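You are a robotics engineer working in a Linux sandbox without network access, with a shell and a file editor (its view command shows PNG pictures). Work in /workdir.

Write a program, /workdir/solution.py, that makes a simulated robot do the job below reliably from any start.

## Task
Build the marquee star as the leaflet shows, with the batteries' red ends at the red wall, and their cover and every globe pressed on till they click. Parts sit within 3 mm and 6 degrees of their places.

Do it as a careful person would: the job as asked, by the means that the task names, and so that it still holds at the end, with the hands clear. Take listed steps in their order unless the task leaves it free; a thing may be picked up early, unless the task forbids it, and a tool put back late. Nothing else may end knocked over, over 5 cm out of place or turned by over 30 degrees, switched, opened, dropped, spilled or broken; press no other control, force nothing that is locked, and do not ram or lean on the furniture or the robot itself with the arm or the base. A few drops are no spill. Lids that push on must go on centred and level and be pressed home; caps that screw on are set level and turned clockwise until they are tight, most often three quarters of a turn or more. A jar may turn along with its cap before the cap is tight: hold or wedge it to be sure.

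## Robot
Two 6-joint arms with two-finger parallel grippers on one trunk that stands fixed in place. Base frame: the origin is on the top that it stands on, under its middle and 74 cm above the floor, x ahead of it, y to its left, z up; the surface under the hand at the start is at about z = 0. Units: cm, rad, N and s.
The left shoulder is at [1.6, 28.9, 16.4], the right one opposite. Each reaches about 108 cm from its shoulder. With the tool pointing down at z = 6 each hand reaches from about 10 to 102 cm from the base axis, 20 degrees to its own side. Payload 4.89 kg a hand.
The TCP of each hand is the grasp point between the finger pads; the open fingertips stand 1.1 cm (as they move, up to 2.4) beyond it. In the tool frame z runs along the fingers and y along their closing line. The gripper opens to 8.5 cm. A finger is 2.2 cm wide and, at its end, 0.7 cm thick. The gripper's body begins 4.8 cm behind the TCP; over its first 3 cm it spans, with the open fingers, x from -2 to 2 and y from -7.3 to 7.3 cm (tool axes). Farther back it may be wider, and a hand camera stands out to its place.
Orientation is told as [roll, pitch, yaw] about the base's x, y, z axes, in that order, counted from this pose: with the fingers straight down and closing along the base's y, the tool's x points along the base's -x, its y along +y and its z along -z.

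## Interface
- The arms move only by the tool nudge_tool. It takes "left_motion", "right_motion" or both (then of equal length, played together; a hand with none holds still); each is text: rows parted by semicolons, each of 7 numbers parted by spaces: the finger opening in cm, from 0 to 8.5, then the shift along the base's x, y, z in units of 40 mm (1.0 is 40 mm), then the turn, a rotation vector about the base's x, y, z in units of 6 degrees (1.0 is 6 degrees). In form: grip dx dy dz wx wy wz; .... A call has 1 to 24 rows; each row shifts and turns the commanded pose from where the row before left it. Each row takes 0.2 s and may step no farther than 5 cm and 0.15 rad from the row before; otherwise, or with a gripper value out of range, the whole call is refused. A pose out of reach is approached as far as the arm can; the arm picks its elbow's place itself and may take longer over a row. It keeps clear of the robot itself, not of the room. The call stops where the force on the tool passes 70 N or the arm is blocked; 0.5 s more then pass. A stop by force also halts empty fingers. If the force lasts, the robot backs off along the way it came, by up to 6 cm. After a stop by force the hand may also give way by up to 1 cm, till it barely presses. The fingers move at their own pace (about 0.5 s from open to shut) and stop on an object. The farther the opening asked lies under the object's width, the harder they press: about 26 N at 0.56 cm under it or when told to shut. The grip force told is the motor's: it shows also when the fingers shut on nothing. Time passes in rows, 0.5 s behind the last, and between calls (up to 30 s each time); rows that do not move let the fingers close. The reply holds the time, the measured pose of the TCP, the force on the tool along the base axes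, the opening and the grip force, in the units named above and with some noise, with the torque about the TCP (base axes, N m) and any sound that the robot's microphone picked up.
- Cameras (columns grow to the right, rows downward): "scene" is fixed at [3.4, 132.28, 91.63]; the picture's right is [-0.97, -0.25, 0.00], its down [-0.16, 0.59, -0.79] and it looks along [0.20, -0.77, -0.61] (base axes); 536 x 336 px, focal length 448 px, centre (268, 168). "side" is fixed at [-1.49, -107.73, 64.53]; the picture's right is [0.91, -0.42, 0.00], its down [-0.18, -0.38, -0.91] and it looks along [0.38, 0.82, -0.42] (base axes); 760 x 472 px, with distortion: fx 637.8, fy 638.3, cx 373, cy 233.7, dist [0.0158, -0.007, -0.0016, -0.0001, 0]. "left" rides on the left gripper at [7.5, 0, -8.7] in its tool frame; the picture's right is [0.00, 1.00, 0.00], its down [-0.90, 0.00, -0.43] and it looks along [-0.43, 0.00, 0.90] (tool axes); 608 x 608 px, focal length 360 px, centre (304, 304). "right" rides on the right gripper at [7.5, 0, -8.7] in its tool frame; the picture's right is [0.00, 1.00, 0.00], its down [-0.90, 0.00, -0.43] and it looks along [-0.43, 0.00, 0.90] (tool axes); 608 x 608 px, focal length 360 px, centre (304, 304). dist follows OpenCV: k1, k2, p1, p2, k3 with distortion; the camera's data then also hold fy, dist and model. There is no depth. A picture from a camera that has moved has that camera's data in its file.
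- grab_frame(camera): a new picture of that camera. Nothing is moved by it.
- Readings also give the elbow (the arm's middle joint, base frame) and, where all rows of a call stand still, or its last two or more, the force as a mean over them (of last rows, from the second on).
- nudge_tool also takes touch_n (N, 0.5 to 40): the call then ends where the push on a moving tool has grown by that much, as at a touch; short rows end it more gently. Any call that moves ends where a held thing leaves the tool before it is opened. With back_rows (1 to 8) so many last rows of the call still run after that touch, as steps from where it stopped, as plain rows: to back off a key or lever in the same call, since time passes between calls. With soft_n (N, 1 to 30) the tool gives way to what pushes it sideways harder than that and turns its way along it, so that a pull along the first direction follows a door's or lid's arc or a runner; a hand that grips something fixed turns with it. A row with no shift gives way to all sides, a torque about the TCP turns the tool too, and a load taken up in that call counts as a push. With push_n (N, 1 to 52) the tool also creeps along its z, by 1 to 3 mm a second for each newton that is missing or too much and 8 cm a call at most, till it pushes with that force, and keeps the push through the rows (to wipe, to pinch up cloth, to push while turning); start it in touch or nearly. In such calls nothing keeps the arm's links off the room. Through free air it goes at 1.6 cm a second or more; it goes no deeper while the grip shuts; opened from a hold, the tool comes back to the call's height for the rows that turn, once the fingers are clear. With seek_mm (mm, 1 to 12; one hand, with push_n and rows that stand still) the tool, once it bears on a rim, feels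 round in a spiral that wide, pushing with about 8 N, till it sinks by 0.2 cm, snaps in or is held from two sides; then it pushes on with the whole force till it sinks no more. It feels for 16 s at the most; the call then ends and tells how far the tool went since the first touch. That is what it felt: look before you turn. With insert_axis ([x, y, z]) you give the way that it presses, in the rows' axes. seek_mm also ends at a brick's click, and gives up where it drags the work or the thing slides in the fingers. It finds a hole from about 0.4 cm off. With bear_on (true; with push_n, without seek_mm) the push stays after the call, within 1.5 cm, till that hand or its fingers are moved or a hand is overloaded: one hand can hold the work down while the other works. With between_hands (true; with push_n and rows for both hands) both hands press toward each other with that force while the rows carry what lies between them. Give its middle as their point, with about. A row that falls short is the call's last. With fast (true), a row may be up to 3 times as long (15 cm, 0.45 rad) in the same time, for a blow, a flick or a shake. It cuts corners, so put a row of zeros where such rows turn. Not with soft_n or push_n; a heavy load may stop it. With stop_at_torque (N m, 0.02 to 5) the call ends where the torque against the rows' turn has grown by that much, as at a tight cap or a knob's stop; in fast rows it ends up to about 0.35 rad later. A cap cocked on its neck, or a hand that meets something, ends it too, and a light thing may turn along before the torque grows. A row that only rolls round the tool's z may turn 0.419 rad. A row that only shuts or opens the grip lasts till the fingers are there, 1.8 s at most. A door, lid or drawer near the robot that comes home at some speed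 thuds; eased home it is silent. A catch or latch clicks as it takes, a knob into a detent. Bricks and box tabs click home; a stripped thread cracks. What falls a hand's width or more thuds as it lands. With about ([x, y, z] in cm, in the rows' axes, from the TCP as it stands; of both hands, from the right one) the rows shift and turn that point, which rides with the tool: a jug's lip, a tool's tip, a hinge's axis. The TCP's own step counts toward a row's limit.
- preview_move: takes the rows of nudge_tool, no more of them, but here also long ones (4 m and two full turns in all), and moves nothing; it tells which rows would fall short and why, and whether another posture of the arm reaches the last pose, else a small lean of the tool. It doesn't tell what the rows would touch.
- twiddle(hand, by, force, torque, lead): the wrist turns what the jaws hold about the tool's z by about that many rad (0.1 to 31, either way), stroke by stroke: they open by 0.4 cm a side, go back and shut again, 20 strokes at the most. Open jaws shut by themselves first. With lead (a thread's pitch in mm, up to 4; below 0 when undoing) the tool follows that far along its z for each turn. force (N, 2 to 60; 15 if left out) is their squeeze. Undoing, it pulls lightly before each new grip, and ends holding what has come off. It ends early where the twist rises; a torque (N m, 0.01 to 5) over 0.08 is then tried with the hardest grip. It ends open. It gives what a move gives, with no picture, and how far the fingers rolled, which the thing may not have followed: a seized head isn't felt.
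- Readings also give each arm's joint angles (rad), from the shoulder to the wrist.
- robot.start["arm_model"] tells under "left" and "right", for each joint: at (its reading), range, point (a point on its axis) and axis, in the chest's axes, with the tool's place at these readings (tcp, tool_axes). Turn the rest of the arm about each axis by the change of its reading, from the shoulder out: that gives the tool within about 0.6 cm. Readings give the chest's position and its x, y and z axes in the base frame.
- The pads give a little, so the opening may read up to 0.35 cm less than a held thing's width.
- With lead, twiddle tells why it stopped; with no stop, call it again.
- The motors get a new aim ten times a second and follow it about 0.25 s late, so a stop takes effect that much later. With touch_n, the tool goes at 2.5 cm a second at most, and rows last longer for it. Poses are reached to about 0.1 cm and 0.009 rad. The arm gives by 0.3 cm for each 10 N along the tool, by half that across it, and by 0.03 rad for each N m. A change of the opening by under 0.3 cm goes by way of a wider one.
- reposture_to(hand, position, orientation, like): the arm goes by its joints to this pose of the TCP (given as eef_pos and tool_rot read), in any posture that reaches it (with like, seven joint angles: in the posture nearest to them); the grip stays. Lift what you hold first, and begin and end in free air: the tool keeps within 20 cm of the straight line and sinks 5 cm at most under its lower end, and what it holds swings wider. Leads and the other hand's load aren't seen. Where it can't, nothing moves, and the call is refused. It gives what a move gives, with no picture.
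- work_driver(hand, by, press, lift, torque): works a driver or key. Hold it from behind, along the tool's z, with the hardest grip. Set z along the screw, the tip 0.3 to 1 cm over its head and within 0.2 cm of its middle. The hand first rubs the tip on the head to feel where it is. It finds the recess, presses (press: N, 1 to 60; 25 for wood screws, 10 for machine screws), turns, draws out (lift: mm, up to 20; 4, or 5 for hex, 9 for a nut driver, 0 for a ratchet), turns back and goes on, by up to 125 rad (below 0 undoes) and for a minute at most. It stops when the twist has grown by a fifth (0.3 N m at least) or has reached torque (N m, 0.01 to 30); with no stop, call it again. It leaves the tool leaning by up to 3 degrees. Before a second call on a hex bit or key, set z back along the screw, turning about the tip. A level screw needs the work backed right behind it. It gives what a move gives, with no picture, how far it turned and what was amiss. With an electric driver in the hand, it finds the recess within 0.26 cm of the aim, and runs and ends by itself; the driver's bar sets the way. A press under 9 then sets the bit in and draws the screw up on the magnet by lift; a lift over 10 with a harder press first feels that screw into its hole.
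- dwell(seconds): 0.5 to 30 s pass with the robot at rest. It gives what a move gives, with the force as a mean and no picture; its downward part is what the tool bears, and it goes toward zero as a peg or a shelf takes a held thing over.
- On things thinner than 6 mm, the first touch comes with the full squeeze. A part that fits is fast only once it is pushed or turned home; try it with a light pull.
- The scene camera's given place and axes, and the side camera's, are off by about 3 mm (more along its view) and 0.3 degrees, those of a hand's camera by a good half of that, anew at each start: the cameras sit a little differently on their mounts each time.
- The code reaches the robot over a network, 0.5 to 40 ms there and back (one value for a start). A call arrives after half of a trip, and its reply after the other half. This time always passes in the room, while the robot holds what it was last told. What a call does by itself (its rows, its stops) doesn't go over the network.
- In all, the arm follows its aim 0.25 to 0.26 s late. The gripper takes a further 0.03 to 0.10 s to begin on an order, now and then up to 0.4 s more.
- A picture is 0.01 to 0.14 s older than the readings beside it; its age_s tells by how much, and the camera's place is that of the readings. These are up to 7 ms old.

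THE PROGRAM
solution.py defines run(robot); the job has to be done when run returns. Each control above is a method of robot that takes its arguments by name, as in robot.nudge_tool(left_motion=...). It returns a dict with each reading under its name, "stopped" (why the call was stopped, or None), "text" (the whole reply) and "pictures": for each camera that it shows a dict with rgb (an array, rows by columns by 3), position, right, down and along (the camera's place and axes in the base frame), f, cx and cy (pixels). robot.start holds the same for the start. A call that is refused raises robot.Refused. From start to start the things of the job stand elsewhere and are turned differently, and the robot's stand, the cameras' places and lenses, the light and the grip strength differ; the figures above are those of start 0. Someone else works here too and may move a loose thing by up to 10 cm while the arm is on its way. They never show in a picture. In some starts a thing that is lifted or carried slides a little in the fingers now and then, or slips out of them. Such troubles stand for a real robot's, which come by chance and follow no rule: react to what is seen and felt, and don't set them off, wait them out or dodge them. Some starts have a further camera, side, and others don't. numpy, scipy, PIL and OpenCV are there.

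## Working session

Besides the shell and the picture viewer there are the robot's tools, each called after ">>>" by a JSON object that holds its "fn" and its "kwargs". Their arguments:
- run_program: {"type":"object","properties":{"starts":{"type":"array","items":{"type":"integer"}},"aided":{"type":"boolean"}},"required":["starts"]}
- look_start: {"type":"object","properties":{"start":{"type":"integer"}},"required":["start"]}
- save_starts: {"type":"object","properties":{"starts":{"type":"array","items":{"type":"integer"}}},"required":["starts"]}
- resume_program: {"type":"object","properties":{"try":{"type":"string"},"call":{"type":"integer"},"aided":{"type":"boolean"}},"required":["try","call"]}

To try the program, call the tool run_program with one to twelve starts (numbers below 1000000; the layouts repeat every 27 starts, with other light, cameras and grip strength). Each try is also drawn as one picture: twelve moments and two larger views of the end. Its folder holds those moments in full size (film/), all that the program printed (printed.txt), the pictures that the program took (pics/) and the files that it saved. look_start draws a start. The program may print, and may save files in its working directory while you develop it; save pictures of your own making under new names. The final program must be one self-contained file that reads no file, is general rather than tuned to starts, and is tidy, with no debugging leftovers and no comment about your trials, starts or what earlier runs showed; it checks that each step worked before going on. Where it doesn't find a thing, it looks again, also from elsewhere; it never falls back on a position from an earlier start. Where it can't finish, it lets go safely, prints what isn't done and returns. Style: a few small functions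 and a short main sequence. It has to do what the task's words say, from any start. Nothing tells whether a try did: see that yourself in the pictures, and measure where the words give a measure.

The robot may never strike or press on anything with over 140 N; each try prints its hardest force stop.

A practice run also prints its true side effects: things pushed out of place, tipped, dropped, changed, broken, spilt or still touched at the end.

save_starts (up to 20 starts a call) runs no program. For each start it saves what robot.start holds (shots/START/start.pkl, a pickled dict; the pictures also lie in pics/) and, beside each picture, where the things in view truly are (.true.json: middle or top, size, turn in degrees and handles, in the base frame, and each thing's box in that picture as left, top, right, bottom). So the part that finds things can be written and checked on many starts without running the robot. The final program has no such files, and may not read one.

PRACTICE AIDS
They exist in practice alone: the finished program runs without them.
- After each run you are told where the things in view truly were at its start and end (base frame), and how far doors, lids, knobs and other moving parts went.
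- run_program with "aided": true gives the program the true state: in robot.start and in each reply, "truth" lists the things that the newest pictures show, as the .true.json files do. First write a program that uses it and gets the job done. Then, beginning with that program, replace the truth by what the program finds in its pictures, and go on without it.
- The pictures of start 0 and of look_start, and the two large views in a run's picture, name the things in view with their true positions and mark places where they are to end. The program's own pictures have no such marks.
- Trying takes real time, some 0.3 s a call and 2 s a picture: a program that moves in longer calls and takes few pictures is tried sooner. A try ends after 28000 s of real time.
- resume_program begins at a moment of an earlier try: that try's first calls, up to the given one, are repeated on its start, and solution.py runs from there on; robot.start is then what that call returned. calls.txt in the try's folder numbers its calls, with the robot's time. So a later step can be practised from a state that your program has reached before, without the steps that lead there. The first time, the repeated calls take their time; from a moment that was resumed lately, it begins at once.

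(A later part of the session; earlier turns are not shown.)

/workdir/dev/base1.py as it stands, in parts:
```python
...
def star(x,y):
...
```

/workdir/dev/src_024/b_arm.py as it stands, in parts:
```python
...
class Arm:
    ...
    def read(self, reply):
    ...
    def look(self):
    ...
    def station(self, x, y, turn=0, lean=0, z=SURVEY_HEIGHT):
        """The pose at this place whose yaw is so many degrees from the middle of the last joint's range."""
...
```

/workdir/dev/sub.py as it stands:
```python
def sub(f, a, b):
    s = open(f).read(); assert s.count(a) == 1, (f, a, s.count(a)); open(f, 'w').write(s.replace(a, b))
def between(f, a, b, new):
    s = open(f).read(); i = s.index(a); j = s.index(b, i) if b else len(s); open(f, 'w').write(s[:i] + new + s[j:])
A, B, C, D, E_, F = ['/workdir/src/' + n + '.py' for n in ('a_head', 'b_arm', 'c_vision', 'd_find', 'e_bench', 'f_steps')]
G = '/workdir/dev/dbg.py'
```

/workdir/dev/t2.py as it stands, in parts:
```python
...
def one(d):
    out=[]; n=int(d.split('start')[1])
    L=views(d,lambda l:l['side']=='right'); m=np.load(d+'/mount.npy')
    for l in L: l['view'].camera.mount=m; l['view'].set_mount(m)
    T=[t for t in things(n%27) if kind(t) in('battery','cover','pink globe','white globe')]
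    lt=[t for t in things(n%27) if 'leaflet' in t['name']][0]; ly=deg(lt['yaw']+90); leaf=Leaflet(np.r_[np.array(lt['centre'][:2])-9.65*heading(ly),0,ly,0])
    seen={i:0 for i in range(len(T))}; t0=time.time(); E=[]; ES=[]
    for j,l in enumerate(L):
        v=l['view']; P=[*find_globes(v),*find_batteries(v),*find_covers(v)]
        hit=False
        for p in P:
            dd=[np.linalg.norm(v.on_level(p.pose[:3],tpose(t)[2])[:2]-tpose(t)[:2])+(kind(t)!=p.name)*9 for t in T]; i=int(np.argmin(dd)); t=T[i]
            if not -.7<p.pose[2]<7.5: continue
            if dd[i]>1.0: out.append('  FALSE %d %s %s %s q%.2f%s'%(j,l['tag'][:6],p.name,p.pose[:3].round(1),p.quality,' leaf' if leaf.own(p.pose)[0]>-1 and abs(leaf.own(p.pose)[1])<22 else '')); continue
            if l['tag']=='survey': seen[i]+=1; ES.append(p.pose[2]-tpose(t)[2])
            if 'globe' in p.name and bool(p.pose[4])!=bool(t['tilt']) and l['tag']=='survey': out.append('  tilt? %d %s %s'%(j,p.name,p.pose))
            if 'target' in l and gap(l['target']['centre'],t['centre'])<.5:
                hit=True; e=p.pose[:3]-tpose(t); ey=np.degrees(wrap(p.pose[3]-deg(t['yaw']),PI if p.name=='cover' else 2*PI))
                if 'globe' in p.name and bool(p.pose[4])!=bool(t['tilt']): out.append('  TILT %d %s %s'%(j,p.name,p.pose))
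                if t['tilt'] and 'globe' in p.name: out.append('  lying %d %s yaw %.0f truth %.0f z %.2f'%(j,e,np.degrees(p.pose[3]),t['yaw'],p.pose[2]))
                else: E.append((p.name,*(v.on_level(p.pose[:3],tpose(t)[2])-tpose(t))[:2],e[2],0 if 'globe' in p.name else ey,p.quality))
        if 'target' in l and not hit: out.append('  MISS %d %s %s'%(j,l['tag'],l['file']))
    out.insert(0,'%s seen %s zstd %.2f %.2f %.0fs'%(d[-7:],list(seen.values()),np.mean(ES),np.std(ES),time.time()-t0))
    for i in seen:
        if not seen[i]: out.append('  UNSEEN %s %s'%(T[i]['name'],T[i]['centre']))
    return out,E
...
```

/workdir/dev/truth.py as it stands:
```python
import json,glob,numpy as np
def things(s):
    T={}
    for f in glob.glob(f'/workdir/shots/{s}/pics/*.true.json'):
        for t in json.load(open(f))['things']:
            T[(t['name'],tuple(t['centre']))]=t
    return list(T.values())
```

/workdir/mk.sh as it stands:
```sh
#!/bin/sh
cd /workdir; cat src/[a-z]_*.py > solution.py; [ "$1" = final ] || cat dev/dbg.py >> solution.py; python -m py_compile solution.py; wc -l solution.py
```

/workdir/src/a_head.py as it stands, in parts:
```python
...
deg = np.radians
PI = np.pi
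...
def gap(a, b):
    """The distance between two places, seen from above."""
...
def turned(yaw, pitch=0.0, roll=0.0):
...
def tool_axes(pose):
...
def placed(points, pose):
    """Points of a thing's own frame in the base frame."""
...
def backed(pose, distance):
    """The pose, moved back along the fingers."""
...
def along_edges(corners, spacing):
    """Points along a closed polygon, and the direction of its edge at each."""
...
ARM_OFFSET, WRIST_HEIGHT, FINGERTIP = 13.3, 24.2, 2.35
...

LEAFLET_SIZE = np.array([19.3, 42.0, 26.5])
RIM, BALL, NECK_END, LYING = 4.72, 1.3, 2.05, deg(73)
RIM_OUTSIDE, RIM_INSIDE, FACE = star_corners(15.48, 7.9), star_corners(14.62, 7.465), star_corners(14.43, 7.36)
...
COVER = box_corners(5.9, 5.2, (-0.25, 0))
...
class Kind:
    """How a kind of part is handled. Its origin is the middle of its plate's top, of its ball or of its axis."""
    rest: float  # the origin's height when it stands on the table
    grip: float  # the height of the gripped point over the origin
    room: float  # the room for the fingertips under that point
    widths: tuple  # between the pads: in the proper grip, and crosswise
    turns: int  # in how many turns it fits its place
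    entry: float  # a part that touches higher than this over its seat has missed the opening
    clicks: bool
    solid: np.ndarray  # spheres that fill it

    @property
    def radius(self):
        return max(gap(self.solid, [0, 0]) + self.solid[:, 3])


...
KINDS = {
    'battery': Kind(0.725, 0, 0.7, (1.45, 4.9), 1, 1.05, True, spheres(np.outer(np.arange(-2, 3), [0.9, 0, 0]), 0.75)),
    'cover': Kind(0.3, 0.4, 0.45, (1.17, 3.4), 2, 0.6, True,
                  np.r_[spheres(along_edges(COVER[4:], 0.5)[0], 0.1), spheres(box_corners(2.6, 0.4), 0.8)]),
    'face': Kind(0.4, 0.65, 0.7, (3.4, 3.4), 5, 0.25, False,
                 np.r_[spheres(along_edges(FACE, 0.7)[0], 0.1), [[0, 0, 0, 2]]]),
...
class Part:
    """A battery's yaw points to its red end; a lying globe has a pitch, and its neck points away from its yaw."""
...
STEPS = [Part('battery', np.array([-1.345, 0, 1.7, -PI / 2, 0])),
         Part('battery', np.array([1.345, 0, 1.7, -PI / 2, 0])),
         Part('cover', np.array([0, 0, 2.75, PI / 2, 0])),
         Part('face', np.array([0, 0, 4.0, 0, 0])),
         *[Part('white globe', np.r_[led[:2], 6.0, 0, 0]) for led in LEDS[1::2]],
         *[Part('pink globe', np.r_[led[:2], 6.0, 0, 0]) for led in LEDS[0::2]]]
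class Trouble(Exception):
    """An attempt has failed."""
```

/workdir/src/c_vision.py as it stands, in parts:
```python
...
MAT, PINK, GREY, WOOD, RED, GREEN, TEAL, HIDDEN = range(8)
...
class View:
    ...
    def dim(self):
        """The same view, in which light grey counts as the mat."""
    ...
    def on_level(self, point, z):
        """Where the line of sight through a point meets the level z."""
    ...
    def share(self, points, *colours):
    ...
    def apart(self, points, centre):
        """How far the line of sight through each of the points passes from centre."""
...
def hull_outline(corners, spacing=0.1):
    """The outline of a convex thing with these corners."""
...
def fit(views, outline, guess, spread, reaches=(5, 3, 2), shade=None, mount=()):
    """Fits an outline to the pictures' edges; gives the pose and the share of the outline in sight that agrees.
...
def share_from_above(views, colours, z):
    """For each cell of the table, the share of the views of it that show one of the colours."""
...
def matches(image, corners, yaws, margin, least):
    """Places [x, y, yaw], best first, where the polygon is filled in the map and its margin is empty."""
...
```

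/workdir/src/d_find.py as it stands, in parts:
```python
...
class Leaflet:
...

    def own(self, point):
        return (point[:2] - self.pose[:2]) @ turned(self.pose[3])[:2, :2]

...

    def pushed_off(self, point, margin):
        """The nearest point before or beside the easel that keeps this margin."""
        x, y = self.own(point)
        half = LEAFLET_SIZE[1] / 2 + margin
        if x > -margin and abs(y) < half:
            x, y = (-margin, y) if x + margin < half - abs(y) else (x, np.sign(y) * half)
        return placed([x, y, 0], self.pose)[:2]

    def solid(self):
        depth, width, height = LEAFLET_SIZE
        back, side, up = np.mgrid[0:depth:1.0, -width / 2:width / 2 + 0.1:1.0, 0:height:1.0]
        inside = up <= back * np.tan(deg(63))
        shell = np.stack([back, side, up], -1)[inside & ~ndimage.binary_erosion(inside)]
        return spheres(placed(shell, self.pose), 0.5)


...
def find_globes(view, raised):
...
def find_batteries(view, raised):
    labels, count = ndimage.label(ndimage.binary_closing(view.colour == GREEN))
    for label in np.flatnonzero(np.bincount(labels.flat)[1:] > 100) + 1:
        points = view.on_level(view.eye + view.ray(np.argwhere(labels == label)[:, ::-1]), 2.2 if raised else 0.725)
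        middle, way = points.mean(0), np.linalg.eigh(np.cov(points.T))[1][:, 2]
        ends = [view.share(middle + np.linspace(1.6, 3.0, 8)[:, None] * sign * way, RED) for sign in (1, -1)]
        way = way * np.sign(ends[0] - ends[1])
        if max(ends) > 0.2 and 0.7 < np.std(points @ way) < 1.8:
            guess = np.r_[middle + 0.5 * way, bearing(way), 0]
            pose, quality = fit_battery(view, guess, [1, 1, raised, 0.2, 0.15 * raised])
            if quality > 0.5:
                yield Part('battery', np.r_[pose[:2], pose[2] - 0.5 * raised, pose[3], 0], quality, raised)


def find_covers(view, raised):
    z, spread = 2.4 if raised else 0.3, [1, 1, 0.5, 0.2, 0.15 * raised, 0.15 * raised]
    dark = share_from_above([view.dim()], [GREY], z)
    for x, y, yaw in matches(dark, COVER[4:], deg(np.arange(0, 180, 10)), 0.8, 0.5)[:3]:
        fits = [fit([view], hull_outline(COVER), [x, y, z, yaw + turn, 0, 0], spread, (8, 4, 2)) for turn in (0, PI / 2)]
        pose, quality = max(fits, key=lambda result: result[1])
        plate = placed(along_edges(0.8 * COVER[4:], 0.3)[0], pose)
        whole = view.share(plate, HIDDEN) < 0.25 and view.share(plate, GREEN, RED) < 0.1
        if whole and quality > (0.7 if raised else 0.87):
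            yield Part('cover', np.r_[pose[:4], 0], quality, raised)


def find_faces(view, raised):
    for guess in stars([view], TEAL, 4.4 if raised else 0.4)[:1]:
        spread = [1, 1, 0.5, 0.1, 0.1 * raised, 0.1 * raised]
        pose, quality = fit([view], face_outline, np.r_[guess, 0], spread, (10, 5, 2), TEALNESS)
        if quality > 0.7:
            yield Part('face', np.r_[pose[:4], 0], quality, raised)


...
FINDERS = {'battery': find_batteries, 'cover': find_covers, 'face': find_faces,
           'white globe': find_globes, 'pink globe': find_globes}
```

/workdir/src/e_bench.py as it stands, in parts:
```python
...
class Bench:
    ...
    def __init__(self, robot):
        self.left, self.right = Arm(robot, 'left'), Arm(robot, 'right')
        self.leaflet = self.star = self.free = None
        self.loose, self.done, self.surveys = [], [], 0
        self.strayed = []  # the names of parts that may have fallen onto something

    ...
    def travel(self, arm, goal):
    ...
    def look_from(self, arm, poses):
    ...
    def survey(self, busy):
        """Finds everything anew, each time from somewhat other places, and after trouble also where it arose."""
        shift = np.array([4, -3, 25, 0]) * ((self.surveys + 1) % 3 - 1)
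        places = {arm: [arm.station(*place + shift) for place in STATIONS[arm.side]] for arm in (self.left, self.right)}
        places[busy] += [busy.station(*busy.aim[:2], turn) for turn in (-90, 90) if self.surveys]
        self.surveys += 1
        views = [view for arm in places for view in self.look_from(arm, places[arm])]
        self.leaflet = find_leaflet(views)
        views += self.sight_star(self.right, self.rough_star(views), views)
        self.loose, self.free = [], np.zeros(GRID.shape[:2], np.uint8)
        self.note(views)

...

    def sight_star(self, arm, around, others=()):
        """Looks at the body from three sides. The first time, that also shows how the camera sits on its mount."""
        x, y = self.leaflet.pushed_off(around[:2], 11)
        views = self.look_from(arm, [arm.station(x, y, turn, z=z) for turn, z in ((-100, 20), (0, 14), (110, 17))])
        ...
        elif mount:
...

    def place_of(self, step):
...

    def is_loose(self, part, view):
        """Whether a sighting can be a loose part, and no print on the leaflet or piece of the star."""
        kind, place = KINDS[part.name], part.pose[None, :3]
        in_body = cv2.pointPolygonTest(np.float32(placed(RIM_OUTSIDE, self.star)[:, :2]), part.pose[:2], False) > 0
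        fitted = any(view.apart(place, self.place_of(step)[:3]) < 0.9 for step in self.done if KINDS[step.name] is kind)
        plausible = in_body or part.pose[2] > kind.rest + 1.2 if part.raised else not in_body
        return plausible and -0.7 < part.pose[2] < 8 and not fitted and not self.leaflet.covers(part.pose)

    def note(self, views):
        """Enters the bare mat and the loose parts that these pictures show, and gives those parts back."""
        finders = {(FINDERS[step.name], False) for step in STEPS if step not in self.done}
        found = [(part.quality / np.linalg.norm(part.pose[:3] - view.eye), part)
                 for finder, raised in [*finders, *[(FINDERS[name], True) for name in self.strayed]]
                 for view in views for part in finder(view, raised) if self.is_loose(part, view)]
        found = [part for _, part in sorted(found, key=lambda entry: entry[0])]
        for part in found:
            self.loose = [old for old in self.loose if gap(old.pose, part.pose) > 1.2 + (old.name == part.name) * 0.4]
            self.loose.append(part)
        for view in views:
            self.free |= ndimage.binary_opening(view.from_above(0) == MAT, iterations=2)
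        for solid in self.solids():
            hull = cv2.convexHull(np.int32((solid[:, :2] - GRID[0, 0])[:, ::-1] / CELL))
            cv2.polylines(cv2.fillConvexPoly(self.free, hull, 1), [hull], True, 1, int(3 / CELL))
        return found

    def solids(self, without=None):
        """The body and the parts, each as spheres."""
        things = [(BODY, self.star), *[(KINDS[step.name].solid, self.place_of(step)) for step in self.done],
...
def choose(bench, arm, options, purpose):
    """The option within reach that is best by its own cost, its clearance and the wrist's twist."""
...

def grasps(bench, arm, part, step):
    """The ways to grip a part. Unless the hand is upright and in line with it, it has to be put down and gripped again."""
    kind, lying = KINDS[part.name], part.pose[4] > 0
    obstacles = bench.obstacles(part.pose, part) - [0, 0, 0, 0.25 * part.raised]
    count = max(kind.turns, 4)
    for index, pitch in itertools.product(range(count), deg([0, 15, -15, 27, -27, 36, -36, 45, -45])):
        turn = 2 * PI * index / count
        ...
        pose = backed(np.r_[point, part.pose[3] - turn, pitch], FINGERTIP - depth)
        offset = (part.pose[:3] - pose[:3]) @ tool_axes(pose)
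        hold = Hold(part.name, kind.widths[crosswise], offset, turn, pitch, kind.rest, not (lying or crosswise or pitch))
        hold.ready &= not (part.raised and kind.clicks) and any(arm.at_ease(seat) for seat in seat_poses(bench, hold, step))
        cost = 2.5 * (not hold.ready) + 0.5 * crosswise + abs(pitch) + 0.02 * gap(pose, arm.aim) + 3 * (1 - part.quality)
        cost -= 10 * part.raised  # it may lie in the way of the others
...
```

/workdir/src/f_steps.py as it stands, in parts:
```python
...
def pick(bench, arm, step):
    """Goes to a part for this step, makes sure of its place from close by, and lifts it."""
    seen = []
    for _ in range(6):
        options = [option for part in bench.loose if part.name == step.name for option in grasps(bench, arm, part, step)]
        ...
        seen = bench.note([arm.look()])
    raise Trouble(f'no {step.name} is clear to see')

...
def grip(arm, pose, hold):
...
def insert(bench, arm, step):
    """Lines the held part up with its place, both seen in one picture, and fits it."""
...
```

View /workdir/v/a.png

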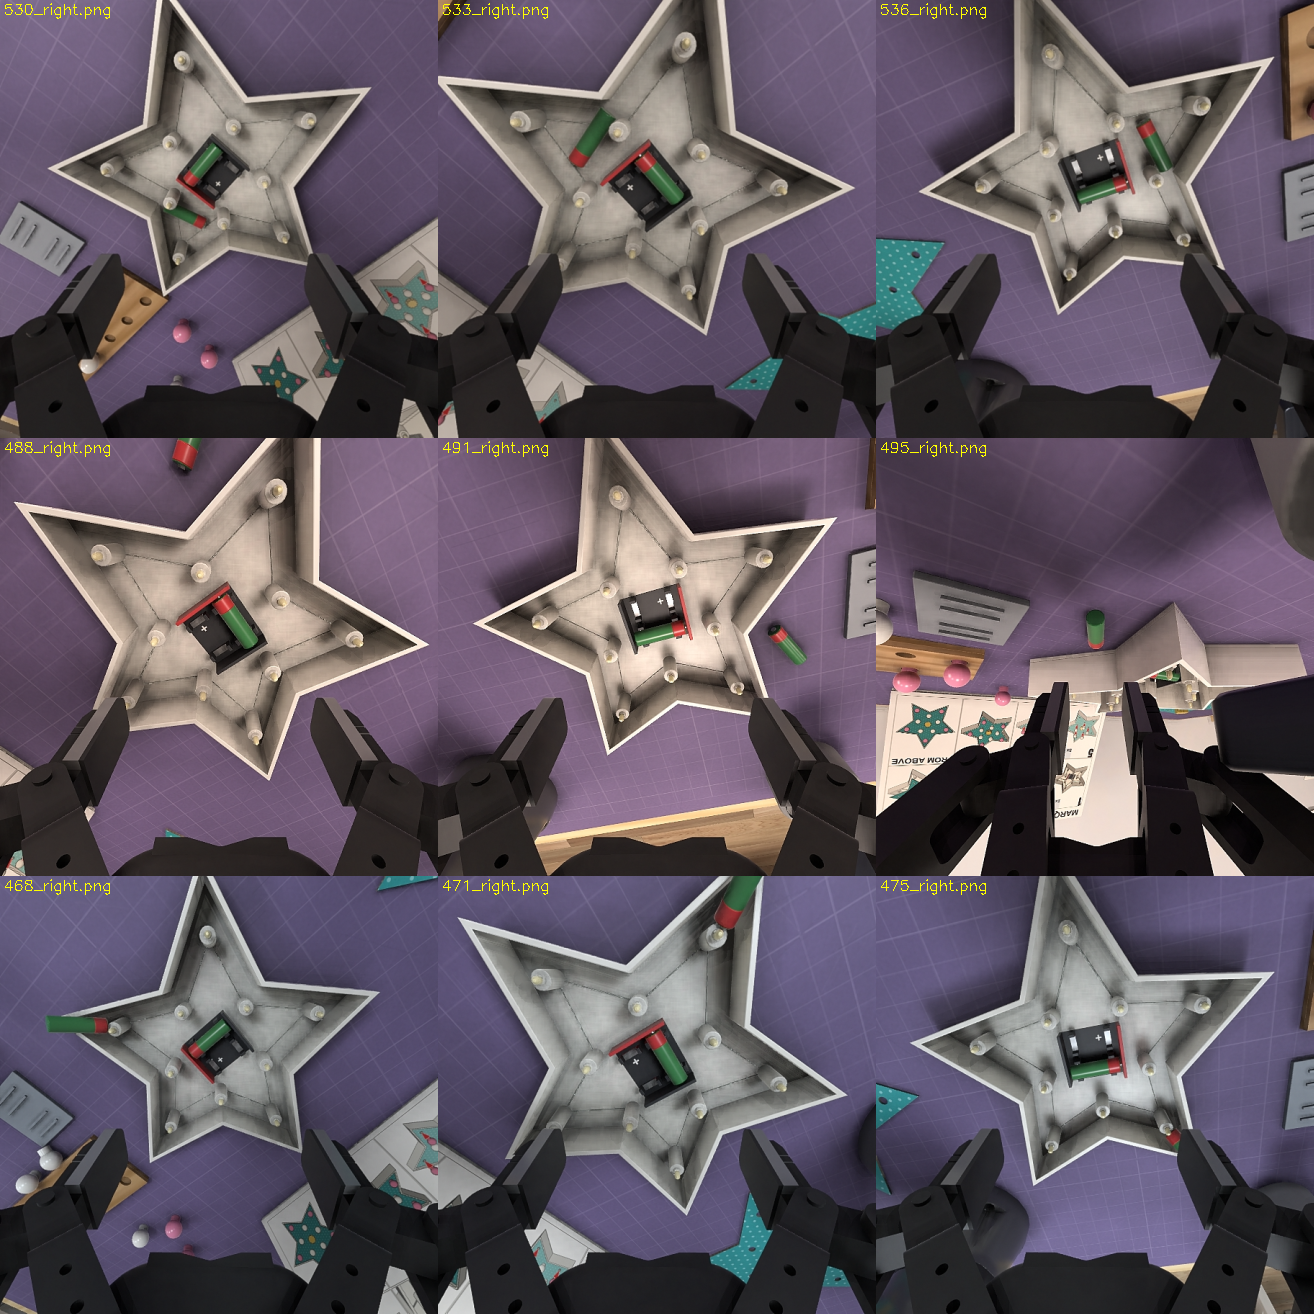

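```bash
cd /workdir && s=44; grep -E "FAULT d|TROUBLE|seen|truth|choose grip|STEP|shut|held|pressed" runs/026_start$s/trace.txt | cut -c1-200 | sed -n '/STEP 2/,/STEP 3/p'; s=45; echo; grep -E "FAULT d|TROUBLE|seen|truth|choose grip|STEP|shut|pressed" runs/026_start$s/trace.txt | cut -c1-200 | sed -n '1,/STEP 4/p'
```

```text
 223  395 STEP 2 cover real 495
 224  395   choose grip a cover cost 3.91 [ 14.7  -28.39   2.98  99.25  27.  ] clear 6.51 [ 14.89 -29.57   0.24  99.25   0.  ] q1.00 RELAY lean 27
 227  399   choose grip a cover cost 3.17 [ 14.7  -28.46   3.02  99.03  27.  ] clear 6.47 [ 14.89 -29.64   0.27  99.03   0.  ] q1.00 RELAY lean 27
 231  410    shut 1.21 [ 14.67 -28.47   3.01]
 240  430   choose grip a cover cost 0.08 [ 46.  -42.    2.8 -24.    0. ] clear 4.85 [ 46.  -42.    0.3 336.    0. ] q1.00 ready
 243  431   choose grip a cover cost 0.01 [ 45.98 -41.96   2.7  -24.67   0.  ] clear 4.96 [ 45.98 -41.96   0.2  155.33   0.  ] q1.00 ready
 247  442    shut 1.2 [ 46.03 -41.98   2.69]
 252  450   held [-0.11  0.09  2.5 ] change [-0.11  0.09 -0.  ] turn 0.21 q0.96/1 pitch -0.3
 254  454 FAULT drop [33.38  7.99  6.97]
 256  456 TROUBLE the cover left the fingers
 309  550   seen [33.   8.   3.3 88.3  0. ] 0.88R
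 309  550   truth [33.4, 8.0, 3.1] {'yaw': -90.0, 'tilt': 0}
 310  550   choose grip a cover cost -7.05 [33.04  7.98  5.85 88.28  0.  ] clear 1.30 [33.04  7.98  3.35 88.28  0.  ] q0.88 RELAY lean 0
 312  585   seen [33.8  7.3  4.7  5.8  0. ] 0.85R
 312  585   truth [33.4, 8.0, 3.1] {'yaw': -90.0, 'tilt': 0}
 313  585   choose grip a cover cost -6.97 [33.83  7.27  7.23  5.82  0.  ] clear 2.35 [33.83  7.27  4.73  5.82  0.  ] q0.85 RELAY lean 0
 317  600    shut 0.0 [33.83  7.36  7.22]
 318  601 TROUBLE the fingers missed the cover
 371  696   seen [33.   8.   3.4 88.3  0. ] 0.87R
 371  696   truth [33.4, 8.0, 3.1] {'yaw': -90.0, 'tilt': 0}
 372  696   choose grip a cover cost -7.03 [33.04  7.96  5.91 88.3   0.  ] clear 1.36 [33.04  7.96  3.41 88.3   0.  ] q0.87 RELAY lean 0
 374  730   seen [33.8  7.4  4.4 -0.9  0. ] 0.82R
 374  730   truth [33.4, 8.0, 3.1] {'yaw': -90.0, 'tilt': 0}
 375  730   choose grip a cover cost -6.86 [33.77  7.44  6.93 -0.93  0.  ] clear 2.37 [33.77  7.44  4.43 -0.93  0.  ] q0.82 RELAY lean 0
 379  745    shut 0.0 [33.8   7.37  6.94]
 380  746 TROUBLE the fingers missed the cover
 433  840   seen [33.   8.   3.4 88.1  0. ] 0.89R
 433  840   truth [33.4, 8.0, 3.1] {'yaw': -90.0, 'tilt': 0}
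 434  840   choose grip a cover cost -7.08 [33.02  7.98  5.85 88.11  0.  ] clear 1.30 [33.02  7.98  3.35 88.11  0.  ] q0.89 RELAY lean 0
 436  875   seen [33.5  7.2  5.3 90.6  0. ] 0.79R
 436  875   truth [33.4, 8.0, 3.1] {'yaw': -90.0, 'tilt': 0}
 437  875   choose grip a cover cost -6.78 [33.53  7.16  7.76 90.61  0.  ] clear 2.39 [33.53  7.16  5.26 90.61  0.  ] q0.79 RELAY lean 0
 441  887    shut 0.0 [33.45  7.24  7.7 ]
 442  888 TROUBLE the fingers missed the cover
 495  983   seen [31.   7.2  7.1  2.8  0. ] 0.91R; [33.1  8.   3.3 88.3  0. ] 0.93R
 495  983   truth [33.4, 8.0, 3.1] {'yaw': -90.0, 'tilt': 0}
 496  983   choose grip a cover cost -7.10 [30.97  7.23  9.65  2.83  0.  ] clear 3.33 [30.97  7.23  7.15  2.83  0.  ] q0.91 RELAY lean 0
 499 1020   seen [ 32.2   7.9   5.7 182.    0. ] 0.79R
 499 1020   truth [33.4, 8.0, 3.1] {'yaw': -90.0, 'tilt': 0}
 500 1020   choose grip a cover cost -6.77 [32.2   7.89  8.17  1.99  0.  ] clear 3.11 [ 32.2    7.89   5.67 181.99   0.  ] q0.79 RELAY lean 0
 504 1031    shut 0.0 [32.26  7.79  8.15]
 505 1032 TROUBLE the fingers missed the cover
 558 1125   seen [33.   8.   3.4 87.9  0. ] 0.86R
 558 1125   truth [33.4, 8.0, 3.1] {'yaw': -90.0, 'tilt': 0}
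 559 1125   choose grip a cover cost -7.01 [33.    7.97  5.89 87.92  0.  ] clear 1.34 [33.    7.97  3.39 87.92  0.  ] q0.86 RELAY lean 0
 561 1160   seen [33.3  8.1  2.9 89.9  0. ] 0.87R
 561 1160   truth [33.4, 8.0, 3.1] {'yaw': -90.0, 'tilt': 0}
 562 1160   choose grip a cover cost -7.02 [33.32  8.06  5.44 89.94  0.  ] clear 0.89 [33.32  8.06  2.94 89.94  0.  ] q0.87 RELAY lean 0
 566 1171    shut 1.19 [33.14  8.14  5.51]
 574 1185   choose grip a cover cost 0.01 [16.   8.   2.8 72.   0. ] clear 2.23 [16.   8.   0.3 72.   0. ] q1.00 ready
 576 1186   seen [15.8  8.   0.3 70.8  0. ] 1.00; [15.8  8.   0.3 70.8  0. ] 1.00; [15.8  8.   0.3 70.8  0. ] 1.00
 576 1186   truth [15.9, 8.0, 0.5] {'yaw': -109.0, 'tilt': 0}
 577 1186   choose grip a cover cost 0.02 [15.8   7.99  2.79 70.84  0.  ] clear 2.31 [15.8   7.99  0.29 70.84  0.  ] q1.00 ready
 581 1197    shut 1.2 [15.75  8.06  2.92]
 585 1202   held [-0.05  0.09  2.66] change [-0.05  0.09  0.16] turn 0.17 q0.90/1 pitch -0.0
 604 1224   pressed True off [ 0.    0.04 -0.04] yaw 0.21
 607 1227 STEP 3 face real 1478

   0    0 STEP 0 battery real 0
  43   67   choose grip a battery cost 0.85 [17.07 16.27  2.57 17.28  0.  ] clear 3.94 [  17.07   16.27    0.72 -162.72    0.  ] q0.87 ready
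  47  104   choose grip a battery cost 0.32 [17.15 16.31  2.58 17.4   0.  ] clear 3.88 [  17.15   16.31    0.73 -162.6     0.  ] q0.92 ready
  51  113    shut 1.37 [17.15 16.35  2.56]
  78  149   pressed True off [-0.02 -0.02  0.  ] yaw 0.26
  81  153 STEP 1 battery real 248
  82  153   choose grip a battery cost 4.80 [ 22.22 -17.27   2.66 134.46 -45.  ] clear 0.55 [  20.86  -15.89    0.72 -135.54    0.  ] q0.98 RELAY lean -45
  86  159   choose grip a battery cost 4.61 [ 22.1  -17.21   2.66 -45.25  45.  ] clear 0.40 [  20.73  -15.84    0.73 -135.25    0.  ] q0.98 RELAY lean 45
  92  181    shut 0.0 [ 22.18 -17.28   2.6 ]
  93  182 TROUBLE the fingers missed the battery
 146  275   seen [  97.6   25.1    0.7 -112.8    0. ] 0.90; [  80.7   31.5    0.7 -108.6    0. ] 0.84; [  78.    30.5    3.2 -113.4    0. ] 0.87R; [  21.3  -13.4    0.7 -128.8    0. ] 0.98
 146  275   truth [34.4, 14.4, 1.7] {'yaw': -92.0, 'tilt': 9}; [21.3, -13.6, 0.7] {'yaw': -129.0, 'tilt': 9}
 226  275 TROUBLE there is no way to grip a battery  6: joint 3 at its end (1 is at the shoulder)  5: joint 3 at its end (1 is at the shoulder)
 278  402   seen [  21.3  -13.4    0.7 -128.6    0. ] 0.90
 278  402   truth [34.4, 14.4, 1.7] {'yaw': -92.0, 'tilt': 9}; [21.3, -13.6, 0.7] {'yaw': -129.0, 'tilt': 9}
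 279  402   choose grip a battery cost 6.37 [ 22.49 -14.38   2.77 -38.61  36.  ] clear 0.25 [  21.33  -13.45    0.72 -128.61    0.  ] q0.90 RELAY lean 36
 282  441   seen [  21.4  -13.5    0.7 -129.     0. ] 0.96
 282  441   truth [34.4, 14.4, 1.7] {'yaw': -92.0, 'tilt': 9}; [21.3, -13.6, 0.7] {'yaw': -129.0, 'tilt': 9}
 283  441   choose grip a battery cost 7.30 [ 22.87 -14.72   2.66 -39.01  45.  ] clear 0.12 [  21.37  -13.5     0.73 -129.01    0.  ] q0.96 RELAY lean 45
 288  452    shut 0.0 [ 22.82 -14.86   2.7 ]
 289  454 TROUBLE the fingers missed the battery
 342  549   seen [  20.8  -12.8    0.7 -128.     0. ] 0.96
 342  549   truth [34.4, 14.4, 1.7] {'yaw': -92.0, 'tilt': 9}; [20.7, -12.9, 0.7] {'yaw': -128.0, 'tilt': 54}
 343  549   choose grip a battery cost 6.23 [ 21.94 -13.68   2.77 -37.97  36.  ] clear 0.24 [  20.77  -12.76    0.73 -127.97    0.  ] q0.96 RELAY lean 36
 346  588   seen [  20.8  -12.8    0.7 -128.5    0. ] 0.95
 346  588   truth [34.4, 14.4, 1.7] {'yaw': -92.0, 'tilt': 9}; [20.7, -12.9, 0.7] {'yaw': -128.0, 'tilt': 54}
 347  588   choose grip a battery cost 6.05 [ 21.94 -13.74   2.77 -38.49  36.  ] clear 0.21 [  20.78  -12.81    0.73 -128.49    0.  ] q0.95 RELAY lean 36
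 352  600    shut 4.88 [ 21.9  -13.72   2.76]
 361  618   choose grip a battery cost 0.23 [ 49.   -23.     2.58 -72.     0.  ] clear 4.46 [ 49.   -23.     0.72 288.     0.  ] q1.00 ready
 364  625   seen [ 48.9 -22.9   0.7 -71.9   0. ] 0.85
 364  625   truth [34.4, 14.4, 1.7] {'yaw': -92.0, 'tilt': 9}; [48.8, -23.0, 0.7] {'yaw': -72.0, 'tilt': 65}
 365  625   choose grip a battery cost 0.59 [ 48.86 -22.89   2.58 -71.91   0.  ] clear 4.27 [ 48.86 -22.89   0.73 -71.91   0.  ] q0.85 ready
 369  635    shut 1.44 [ 48.91 -22.87   2.56]
 375  645 FAULT drop [37.08 14.5   5.73]
 377  647 TROUBLE the battery left the fingers
 430  742   seen [  98.    25.3    0.7 -113.     0. ] 0.89; [  80.9   31.6    0.7 -108.8    0. ] 0.80; [  95.7   25.2    2.  -106.6    0. ] 1.00R; [  78.1   30.5    3.3 -110.6    0. ] 0.88R; [ 37.4  1
 430  742   truth [34.4, 14.4, 1.7] {'yaw': -92.0, 'tilt': 9}; [37.1, 14.3, 2.3] {'yaw': -92.0, 'tilt': 63}
 510  742 TROUBLE there is no way to grip a battery  7: joint 3 at its end (1 is at the shoulder)  6: joint 3 at its end (1 is at the shoulder)
 562  868   seen [ 37.5  14.8   0.9 -90.3   0. ] 0.95R
 562  868   truth [34.4, 14.4, 1.7] {'yaw': -92.0, 'tilt': 9}; [37.1, 14.3, 2.3] {'yaw': -92.0, 'tilt': 63}
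 563  868   choose grip a battery cost -1.69 [37.46 14.77  2.73 -0.26  0.  ] clear 0.00 [ 37.46  14.77   0.88 -90.26   0.  ] q0.95 RELAY lean 0
 566  905   seen [ 37.3  14.4   1.4 -91.8   0. ] 0.93R
 566  905   truth [34.4, 14.4, 1.7] {'yaw': -92.0, 'tilt': 9}; [37.1, 14.3, 2.3] {'yaw': -92.0, 'tilt': 63}
 567  905   choose grip a battery cost -4.92 [37.33 14.4   3.25 88.22  0.  ] clear 0.20 [ 37.33  14.4    1.4  -91.78   0.  ] q0.93 RELAY lean 0
 572  919    shut 1.43 [37.2  14.37  4.27]
 580  934   choose grip a battery cost 0.01 [17.   15.    2.58 60.    0.  ] clear 2.96 [ 17.    15.     0.72 240.     0.  ] q1.00 ready
 582  935   seen [  17.    14.9    0.7 -120.8    0. ] 0.95
 582  935   truth [34.5, 14.4, 1.7] {'yaw': -92.0, 'tilt': 10}; [16.9, 14.8, 0.7] {'yaw': -121.0, 'tilt': 63}; [15.8, -5.6, 0.5] {'yaw': -100.0, 'tilt': 0}
 583  935   choose grip a battery cost 0.17 [16.95 14.93  2.58 59.23  0.  ] clear 2.95 [  16.95   14.93    0.73 -120.77    0.  ] q0.95 ready
 587  944    shut 1.43 [16.9  14.88  2.56]
 614  978   pressed True off [0.02 0.06 0.01] yaw -0.04
 617  982 STEP 2 cover real 1315
 622  982   choose grip a cover cost 3.64 [ 12.11 -17.99   3.27  85.78  15.  ] clear 5.20 [ 12.06 -18.6    0.57  85.78   0.  ] q1.00 RELAY lean 15
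 629  987   choose grip a cover cost 2.88 [ 12.   -18.     3.05  85.94  15.  ] clear 5.14 [ 11.96 -18.62   0.35  85.94   0.  ] q1.00 RELAY lean 15
 633  997    shut 1.21 [ 11.97 -17.98   2.94]
 641 1014   choose grip a cover cost 0.05 [16.  15.   2.8 72.   0. ] clear 3.59 [16.  15.   0.3 72.   0. ] q1.00 ready
 644 1015   choose grip a cover cost 0.01 [16.   14.91  2.88 72.34  0.  ] clear 3.60 [16.   14.91  0.38 72.34  0.  ] q1.00 ready
 648 1025    shut 1.23 [16.05 14.84  2.84]
 672 1053   pressed True off [-0.02  0.05 -0.03] yaw -0.12
 675 1057 STEP 3 face real 1404
 689 1087   choose grip a face cost 0.75 [31.68 48.76  2.92 11.07  0.  ] clear 9.00 [31.68 48.76  0.42 11.07  0.  ] q1.00 ready
 692 1094   choose grip a face cost 0.06 [31.59 48.82  2.88 11.12  0.  ] clear 9.00 [31.59 48.82  0.38 11.12  0.  ] q1.00 ready
 696 1108    shut 0.02 [31.56 48.74  2.78]
 697 1109 TROUBLE the fingers missed the face
 746 1190   seen [36.3 44.6  0.4  8.8  0. ] 1.00
 746 1190   truth [37.7, 44.8, 0.9] {'yaw': -81.0, 'tilt': 0}
 749 1229   choose grip a face cost 1.37 [36.32 44.59  2.88  8.8   0.  ] clear 9.00 [36.32 44.59  0.38  8.8   0.  ] q1.00 ready
 752 1237   seen [36.3 44.6  0.4  8.8  0. ] 1.00
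 752 1237   truth [37.7, 44.8, 0.9] {'yaw': -81.0, 'tilt': 0}
 753 1237   choose grip a face cost 0.04 [36.35 44.6   2.9   8.81  0.  ] clear 9.00 [36.35 44.6   0.4   8.81  0.  ] q1.00 ready
 757 1252    shut 3.42 [36.27 44.53  2.82]
 759 1254 FAULT drop on the way [37.91 20.41 12.  ]
 760 1257 TROUBLE the face left the fingers
 809 1340   seen [38.4 21.8  5.1 -1.   0. ] 1.00R
 809 1340   truth [39.7, 21.7, 5.6] {'yaw': -91.0, 'tilt': 0}
 812 1379   choose grip a face cost -8.40 [38.36 21.77  7.6  -0.98  0.  ] clear 0.79 [38.36 21.77  5.1  -0.98  0.  ] q1.00 ready
 815 1388   seen [38.4 21.7  5.1 -0.9  0. ] 1.00R
 815 1388   truth [39.7, 21.7, 5.6] {'yaw': -91.0, 'tilt': 0}
 816 1388   choose grip a face cost -9.98 [38.36 21.72  7.59 -0.87  0.  ] clear 0.79 [38.36 21.72  5.09 -0.87  0.  ] q1.00 ready
 820 1403    shut 3.39 [38.28 21.67  7.48]
 840 1426   pressed True off [-0.04  0.   -0.  ] yaw 0.05
 843 1429 STEP 4 white globe real 1854
```

```bash
cd /workdir && python - <<'E'
exec(open('dev/sub.py').read())
sub(D,"np.r_[pose[:2], pose[2] - 0.5 * raised, pose[3], 0]","np.r_[pose[:4], 0]")
between(D,"    def own(self","    def pushed_off",'''    def own(self, points):
        return ((points[..., :2] - self.pose[:2]) @ turned(self.pose[3])[:2, :2]).T

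    def covers(self, points):
        """Whether one of the points lies in or behind the easel."""
        x, y = self.own(points)
        return np.any((x > points[..., 2] / np.tan(SLOPE)) & (abs(y) < LEAFLET_SIZE[1] / 2 + 0.5))

''')
sub(D,"inside = up <= back * np.tan(deg(63))","inside = up <= back * np.tan(SLOPE)")
sub(A,"LEAFLET_SIZE = np.array([19.3, 42.0, 26.5])","LEAFLET_SIZE, SLOPE = np.array([19.3, 42.0, 26.5]), deg(63)")
between(D,"def find_covers","def find_faces",'''def find_covers(view, raised):
    z = 2.4 if raised else 0.3
    for x, y, yaw in matches(share_from_above([view.dim()], [GREY], z), COVER[4:], deg(np.arange(0, 180, 10)), 0.8, 0.5)[:3]:
        fits = []
        for turn, tilt in itertools.product((0, PI / 2), {0, 0.15 * raised}):
            guess, spread = [x, y, z, yaw + turn, 0, 0], [1, 1, 0.5, 0.2, tilt, tilt]
            pose, quality = fit([view], hull_outline(COVER), guess, spread, (8, 4, 2))
            fits.append((quality - tilt, pose))
        quality, pose = max(fits, key=lambda result: result[0])
        plate = placed(along_edges(0.8 * COVER[4:], 0.3)[0], pose)
        whole = view.share(plate, HIDDEN) < 0.25 and view.share(plate, GREEN, RED) < 0.1
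        if whole and quality > (0.6 if raised else 0.87):
            yield Part('cover', np.r_[pose[:4], 0], quality, raised)


''')
between(E_,"    def sight_star","        both =",'''    def look_around(self, arm, place):
        x, y = self.leaflet.pushed_off(place[:2], 11)
        return self.look_from(arm, [arm.station(x, y, turn, z=z) for turn, z in ((-100, 20), (0, 14), (110, 17))])

    def sight_star(self, arm, around, others=()):
        """Looks at the body from three sides. The first time, that also shows how the camera sits on its mount."""
        views = self.look_around(arm, around)
''')
between(E_,"    def is_loose","        for part in found:",'''    def is_loose(self, part, view):
        """Whether a sighting can be a loose part, and no print on the leaflet or piece of the star."""
        kind, place = KINDS[part.name], part.pose[None, :3]
        in_body = cv2.pointPolygonTest(np.float32(placed(RIM_OUTSIDE, self.star)[:, :2]), part.pose[:2], False) > 0
        plausible = in_body or part.pose[2] > kind.rest + 1.2 if part.raised else not in_body
        fitted = any(view.apart(place, self.place_of(step)[:3]) < 0.9 for step in self.done if KINDS[step.name] is kind)
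        printed = self.leaflet.covers(view.on_level(place, np.arange(1, LEAFLET_SIZE[2])[:, None]))
        return plausible and -0.7 < part.pose[2] < 8 and not fitted and not printed

    def find_height(self, part, view):
        """Moves a raised part along its line of sight to where other pictures' lines of sight cross it."""
        line = view.on_level(part.pose[None, :3], np.arange(1, 7, 0.1)[:, None])
        votes = sum(np.exp(-(other.apart(line, place) / 0.4) ** 2) for other, place in self.sightings)
        part.pose[:3] = line[np.argmax(votes - 0.02 * abs(line[:, 2] - part.pose[2]))]

    def note(self, views):
        """Enters the bare mat and the loose parts that these pictures show, and gives those parts back."""
        finders = [*{(FINDERS[step.name], False) for step in STEPS if step not in self.done},
                   *[(FINDERS[name], True) for name in self.strayed]]
        found = [(part, view) for finder, raised in finders for view in views for part in finder(view, raised)]
        self.sightings += [(view, part.pose[:3].copy()) for part, view in found if part.raised]
        for part, view in found:
            if part.raised:
                self.find_height(part, view)
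        found.sort(key=lambda entry: entry[0].quality / np.linalg.norm(entry[0].pose[:3] - entry[1].eye))
        found = [part for part, view in found if self.is_loose(part, view)]
''')
sub(E_,"self.loose, self.free = [], np.zeros","self.loose, self.sightings, self.free = [], [], np.zeros")
sub(E_,"        self.strayed = []  # the names of parts that may have fallen onto something","        self.strayed, self.sightings = [], []  # the names of parts that may have fallen, and where those were seen")
sub(E_,"0.25 * part.raised","0.2 * part.raised")
sub(E_,"[:80]:","[:250]:")
between(E_,"    for index, pitch in itertools","        offset = (part",'''    pitches = deg([0, 15, -15, 27, -27, 36, -36, 45, -45])
    for index, pitch, along in itertools.product(range(count), pitches, {0, kind.slack, -kind.slack}):
        turn = 2 * PI * index / count
        crosswise = bool((count == 4 or lying) and abs(np.sin(turn)) > 0.6)
        if crosswise and along:
            continue
        point = placed([along, 0, -0.35 if lying and crosswise else kind.grip], part.pose)
        pose = reaching(point, part.pose[3] - turn, pitch, kind.widths[crosswise], kind.room)
''')
sub(E_,"not (lying or crosswise or pitch))","not (lying or crosswise or pitch or along))")
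sub(E_,"0.5 * crosswise + abs(pitch)","0.8 * crosswise + 0.4 * abs(along) + abs(pitch)")
sub(E_,'''def grasps(''','''def reaching(point, yaw, pitch, width, room):
    """The hand's pose that has the point well between the pads, and their lower corners just clear of what is under it."""
    aside = 0.9 * np.sin(pitch)
    depth = min(0.9, (room - 0.2 - (1.1 - abs(aside)) * abs(np.sin(pitch))) / np.cos(pitch))
    fingertip = FINGERTIP - 0.025 * (width - 1.4) ** 2
    return np.r_[placed([-aside, 0, fingertip - depth], np.r_[point, yaw, pitch]), yaw, pitch]


def grasps(''')
sub(A,"""    solid: np.ndarray  # spheres that fill it
""","""    solid: np.ndarray  # spheres that fill it
    slack: float = 0.0  # how far from its middle it can be lifted
""")
sub(A,"[0.9, 0, 0]), 0.75)),","[0.9, 0, 0]), 0.75), 1.4),")
between(F,"    seen = []\n    for _ in range(6)","    raise Trouble(f'no {step",'''    def near(views):
        return [part for part in bench.note(views) if part.name == step.name and gap(part.pose, best.part.pose) < 6]

    seen = []
    for _ in range(6):
        options = [option for part in bench.loose if part.name == step.name for option in grasps(bench, arm, part, step)]
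        best = choose(bench, arm, options, f'grip a {step.name}')
        arm.grip = best.opening
        bench.travel(arm, backed(best.pose, 7 + KINDS[step.name].radius))
        bench.loose.remove(best.part)
        if best.part in seen:
            return grip(arm, best.pose, best.hold)
        seen = near([arm.look()]) or near(bench.look_around(arm, best.part.pose))
''')
E
./mk.sh; python - <<'E'
import sys; sys.path.insert(0,'/workdir')
import glob
for f in sorted(glob.glob('/workdir/src/*.py')): exec(compile(open(f).read(),f,'exec'))
np.set_printoptions(precision=2,suppress=True)
for w,room in ((1.45,.7),(4.9,.7),(2.5,1.3),(1.17,.45)):
  for p in (0,15,45,-45):
    pose=reaching(np.array([0,0,room]),0,deg(p),w,room)
    tip=FINGERTIP-0.025*(w-1.4)**2
    c=np.array([[1.1,0,tip],[-1.1,0,tip]])@tool_axes(pose).T+pose[:3]
    print(w,p,pose[:3],c[:,[0,2]].ravel(),(np.array([0,0,room])-pose[:3])@tool_axes(pose)-[0,0,tip])
E
```

```text
1167 solution.py
1.45 0 [0.   0.   2.55] [-1.1  0.2  1.1  0.2] [ 0.   0.  -0.5]
1.45 15 [0.31 0.   2.75] [-1.36  0.77  0.76  0.2 ] [-0.23  0.   -0.29]
1.45 45 [1.04 0.   2.64] [-1.4   1.76  0.16  0.2 ] [-0.64  0.   -0.24]
1.45 -45 [-1.04  0.    2.64] [-0.16  0.2   1.4   1.76] [ 0.64  0.   -0.24]
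4.9 0 [0.   0.   2.24] [-1.1  0.2  1.1  0.2] [ 0.   0.  -0.5]
4.9 15 [0.23 0.   2.46] [-1.36  0.77  0.76  0.2 ] [-0.23  0.   -0.29]
4.9 45 [0.82 0.   2.42] [-1.4   1.76  0.16  0.2 ] [-0.64  0.   -0.24]
4.9 -45 [-0.82  0.    2.42] [-0.16  0.2   1.4   1.76] [ 0.64  0.   -0.24]
2.5 0 [0.   0.   2.72] [-1.1  0.4  1.1  0.4] [ 0.   0.  -0.9]
2.5 15 [0.14 0.   2.73] [-1.52  0.78  0.6   0.21] [-0.23  0.   -0.9 ]
2.5 45 [0.55 0.   2.75] [-1.86  1.89 -0.31  0.34] [-0.64  0.   -0.9 ]
2.5 -45 [-0.55  0.    2.75] [0.31 0.34 1.86 1.89] [ 0.64  0.   -0.9 ]
1.17 0 [0.   0.   2.55] [-1.1  0.2  1.1  0.2] [ 0.    0.   -0.25]
1.17 15 [0.38 0.   2.75] [-1.29  0.77  0.83  0.2 ] [-0.23  0.   -0.03]
1.17 45 [1.29 0.   2.64] [-1.15  1.76  0.41  0.2 ] [-0.64  0.    0.11]
1.17 -45 [-1.29  0.    2.64] [-0.41  0.2   1.15  1.76] [0.64 0.   0.11]
```

```bash
cd /workdir && python - <<'E'
exec(open('dev/sub.py').read())
sub(E_,"printed = self.leaflet.covers(view.on_level(place, np.arange(1, LEAFLET_SIZE[2])[:, None]))","printed = self.leaflet.covers(np.linspace(place[0], view.eye, 30))")
sub(D,"(x > points[..., 2] / np.tan(SLOPE))","(x > np.maximum(0, points[..., 2] / np.tan(SLOPE) - 3))")
sub(D,"self.own(points)\n        return np.any","self.own(points[..., :3])\n        return np.any") if 0 else None
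s=open('dev/t2.py').read().replace("P=[*find_globes(v),*find_batteries(v),*find_covers(v)]","P=[*find_globes(v,False),*find_batteries(v,False),*find_covers(v,False)]").replace("' leaf' if leaf.own(p.pose)[0]>-1 and abs(leaf.own(p.pose)[1])<22 else ''","' leaf' if leaf.covers(np.linspace(p.pose[:3],v.eye,30)) else ''")
open('dev/t2.py','w').write(s)
E
./mk.sh; time python dev/t2.py 2>&1 | cut -c1-170 | tail -75
```

```text
1167 solution.py
_start1 seen [3, 3, 5, 4, 5, 5, 4, 2, 4, 2, 2, 5, 6] zstd -0.09 0.17 27s
  FALSE 4 survey cover [36.7 13.5  0.2] q0.97
  FALSE 5 survey cover [36.5 14.9  0.5] q0.95
  FALSE 6 cal cover [36.6 13.6  0.8] q0.93
   nfalse 3 ntilt 0
_start2 seen [3, 2, 7, 4, 6, 3, 5, 4, 3, 4, 5, 5, 3] zstd -0.12 0.17 30s
  lying 16 [-0.035  0.219  0.161] yaw 91 truth -5 z 1.36
  FALSE 4 survey cover [36.9  5.3  0.3] q0.95
   nfalse 1 ntilt 3
_start4 seen [2, 3, 3, 3, 3, 4, 3, 5, 2, 3, 4, 5, 2] zstd -0.02 0.40 22s
  FALSE 4 survey cover [35.7  6.2 -0.2] q0.98
  FALSE 5 survey cover [35.4  7.9 -0.4] q0.91
   nfalse 2 ntilt 2
_start5 seen [2, 2, 4, 4, 5, 3, 4, 5, 3, 6, 3, 4, 4] zstd -0.14 0.16 26s
  FALSE 4 survey cover [38.1  4.6  1.1] q0.97
  FALSE 5 survey cover [38.   5.9  0.2] q0.96
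   nfalse 2 ntilt 4
_start7 seen [3, 3, 4, 3, 4, 3, 6, 3, 2, 2, 9, 2, 6] zstd 0.27 0.30 31s
   nfalse 0 ntilt 0
start10 seen [1, 2, 6, 4, 4, 3, 3, 3, 3, 5, 3, 3, 6] zstd -0.17 0.22 28s
  lying 12 [ 0.002 -0.379  0.098] yaw -106 truth -148 z 1.30
  lying 16 [ 0.12  -0.409  0.119] yaw -83 truth -42 z 1.32
  FALSE 3 survey cover [30.2 -5.  -0.2] q0.92
  FALSE 3 survey cover [30.2 -5.  -0.2] q0.93
   nfalse 2 ntilt 1
start12 seen [3, 2, 4, 3, 6, 3, 7, 2, 4, 5, 4, 3, 8] zstd -0.04 0.22 33s
   nfalse 0 ntilt 3
start15 seen [3, 3, 4, 2, 2, 6, 5, 4, 3, 2, 2, 4, 4] zstd -0.13 0.38 28s
  lying 13 [ 0.277 -0.067  0.258] yaw -10 truth -83 z 1.46
  FALSE 4 survey cover [27.2 21.3 -0.6] q0.97
   nfalse 1 ntilt 0
start16 seen [5, 2, 2, 4, 3, 3, 2, 5, 2, 4, 5, 3, 4] zstd -0.15 0.19 28s
  lying 20 [ 0.069 -0.344  0.082] yaw -86 truth -170 z 1.28
  FALSE 3 survey cover [33.   3.8 -0.1] q0.90
  FALSE 4 survey cover [32.7  3.2  1.5] q0.90
   nfalse 2 ntilt 0
start17 seen [3, 3, 4, 4, 4, 4, 4, 6, 2, 6, 2, 2, 3] zstd -0.09 0.23 27s
  FALSE 4 survey cover [33.7  7.9  0.2] q0.98
   nfalse 1 ntilt 2
start18 seen [1, 4, 3, 4, 4, 5, 4, 4, 5, 4, 3, 4, 6] zstd -0.17 0.27 32s
  lying 13 [-0.214 -0.087  0.199] yaw -139 truth -53 z 1.40
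  FALSE 4 survey cover [35.9 14.8  0.1] q0.97
   nfalse 1 ntilt 3
start19 seen [3, 2, 7, 3, 5, 5, 5, 2, 3, 5, 5, 2, 3] zstd -0.08 0.28 25s
   nfalse 0 ntilt 1
start25 seen [3, 4, 3, 3, 6, 5, 5, 2, 5, 1, 3, 3, 2] zstd -0.10 0.28 27s
  lying 12 [-0.257 -0.069  0.224] yaw 174 truth 42 z 1.42
  FALSE 4 survey cover [30.7 13.5 -0.2] q0.99
  FALSE 4 survey cover [30.7 13.5 -0.2] q0.99
   nfalse 2 ntilt 0
start26 seen [4, 4, 3, 2, 5, 4, 8, 4, 4, 5, 8, 4, 7] zstd 0.18 0.19 26s
  lying 16 [-0.311  0.096  0.134] yaw 159 truth 64 z 1.33
   nfalse 0 ntilt 1
battery 28 mean [ 0.022  0.022 -0.     0.006  0.892] std [0.061 0.076 0.    0.325 0.055] min [-0.081 -0.111 -0.    -0.61   0.714] max [0.175 0.19  0.    0.868 0.97 ]
cover 15 mean [ 0.021  0.011 -0.021 -0.003  0.999] std [0.052 0.075 0.043 0.291 0.002] min [-0.084 -0.158 -0.083 -0.679  0.995] max [0.126 0.125 0.075 0.471 1.   ]
pink globe 60 mean [ 0.032  0.005 -0.003  0.     0.993] std [0.054 0.062 0.062 0.    0.018] min [-0.064 -0.111 -0.14   0.     0.922] max [0.136 0.146 0.147 0.    1.   ]
white globe 72 mean [0.021 0.013 0.028 0.    0.989] std [0.057 0.053 0.066 0.    0.021] min [-0.112 -0.111 -0.107  0.     0.912] max [0.151 0.117 0.199 0.    1.   ]
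real	4m19.837s
user	7m30.029s
sys	0m9.173s
```

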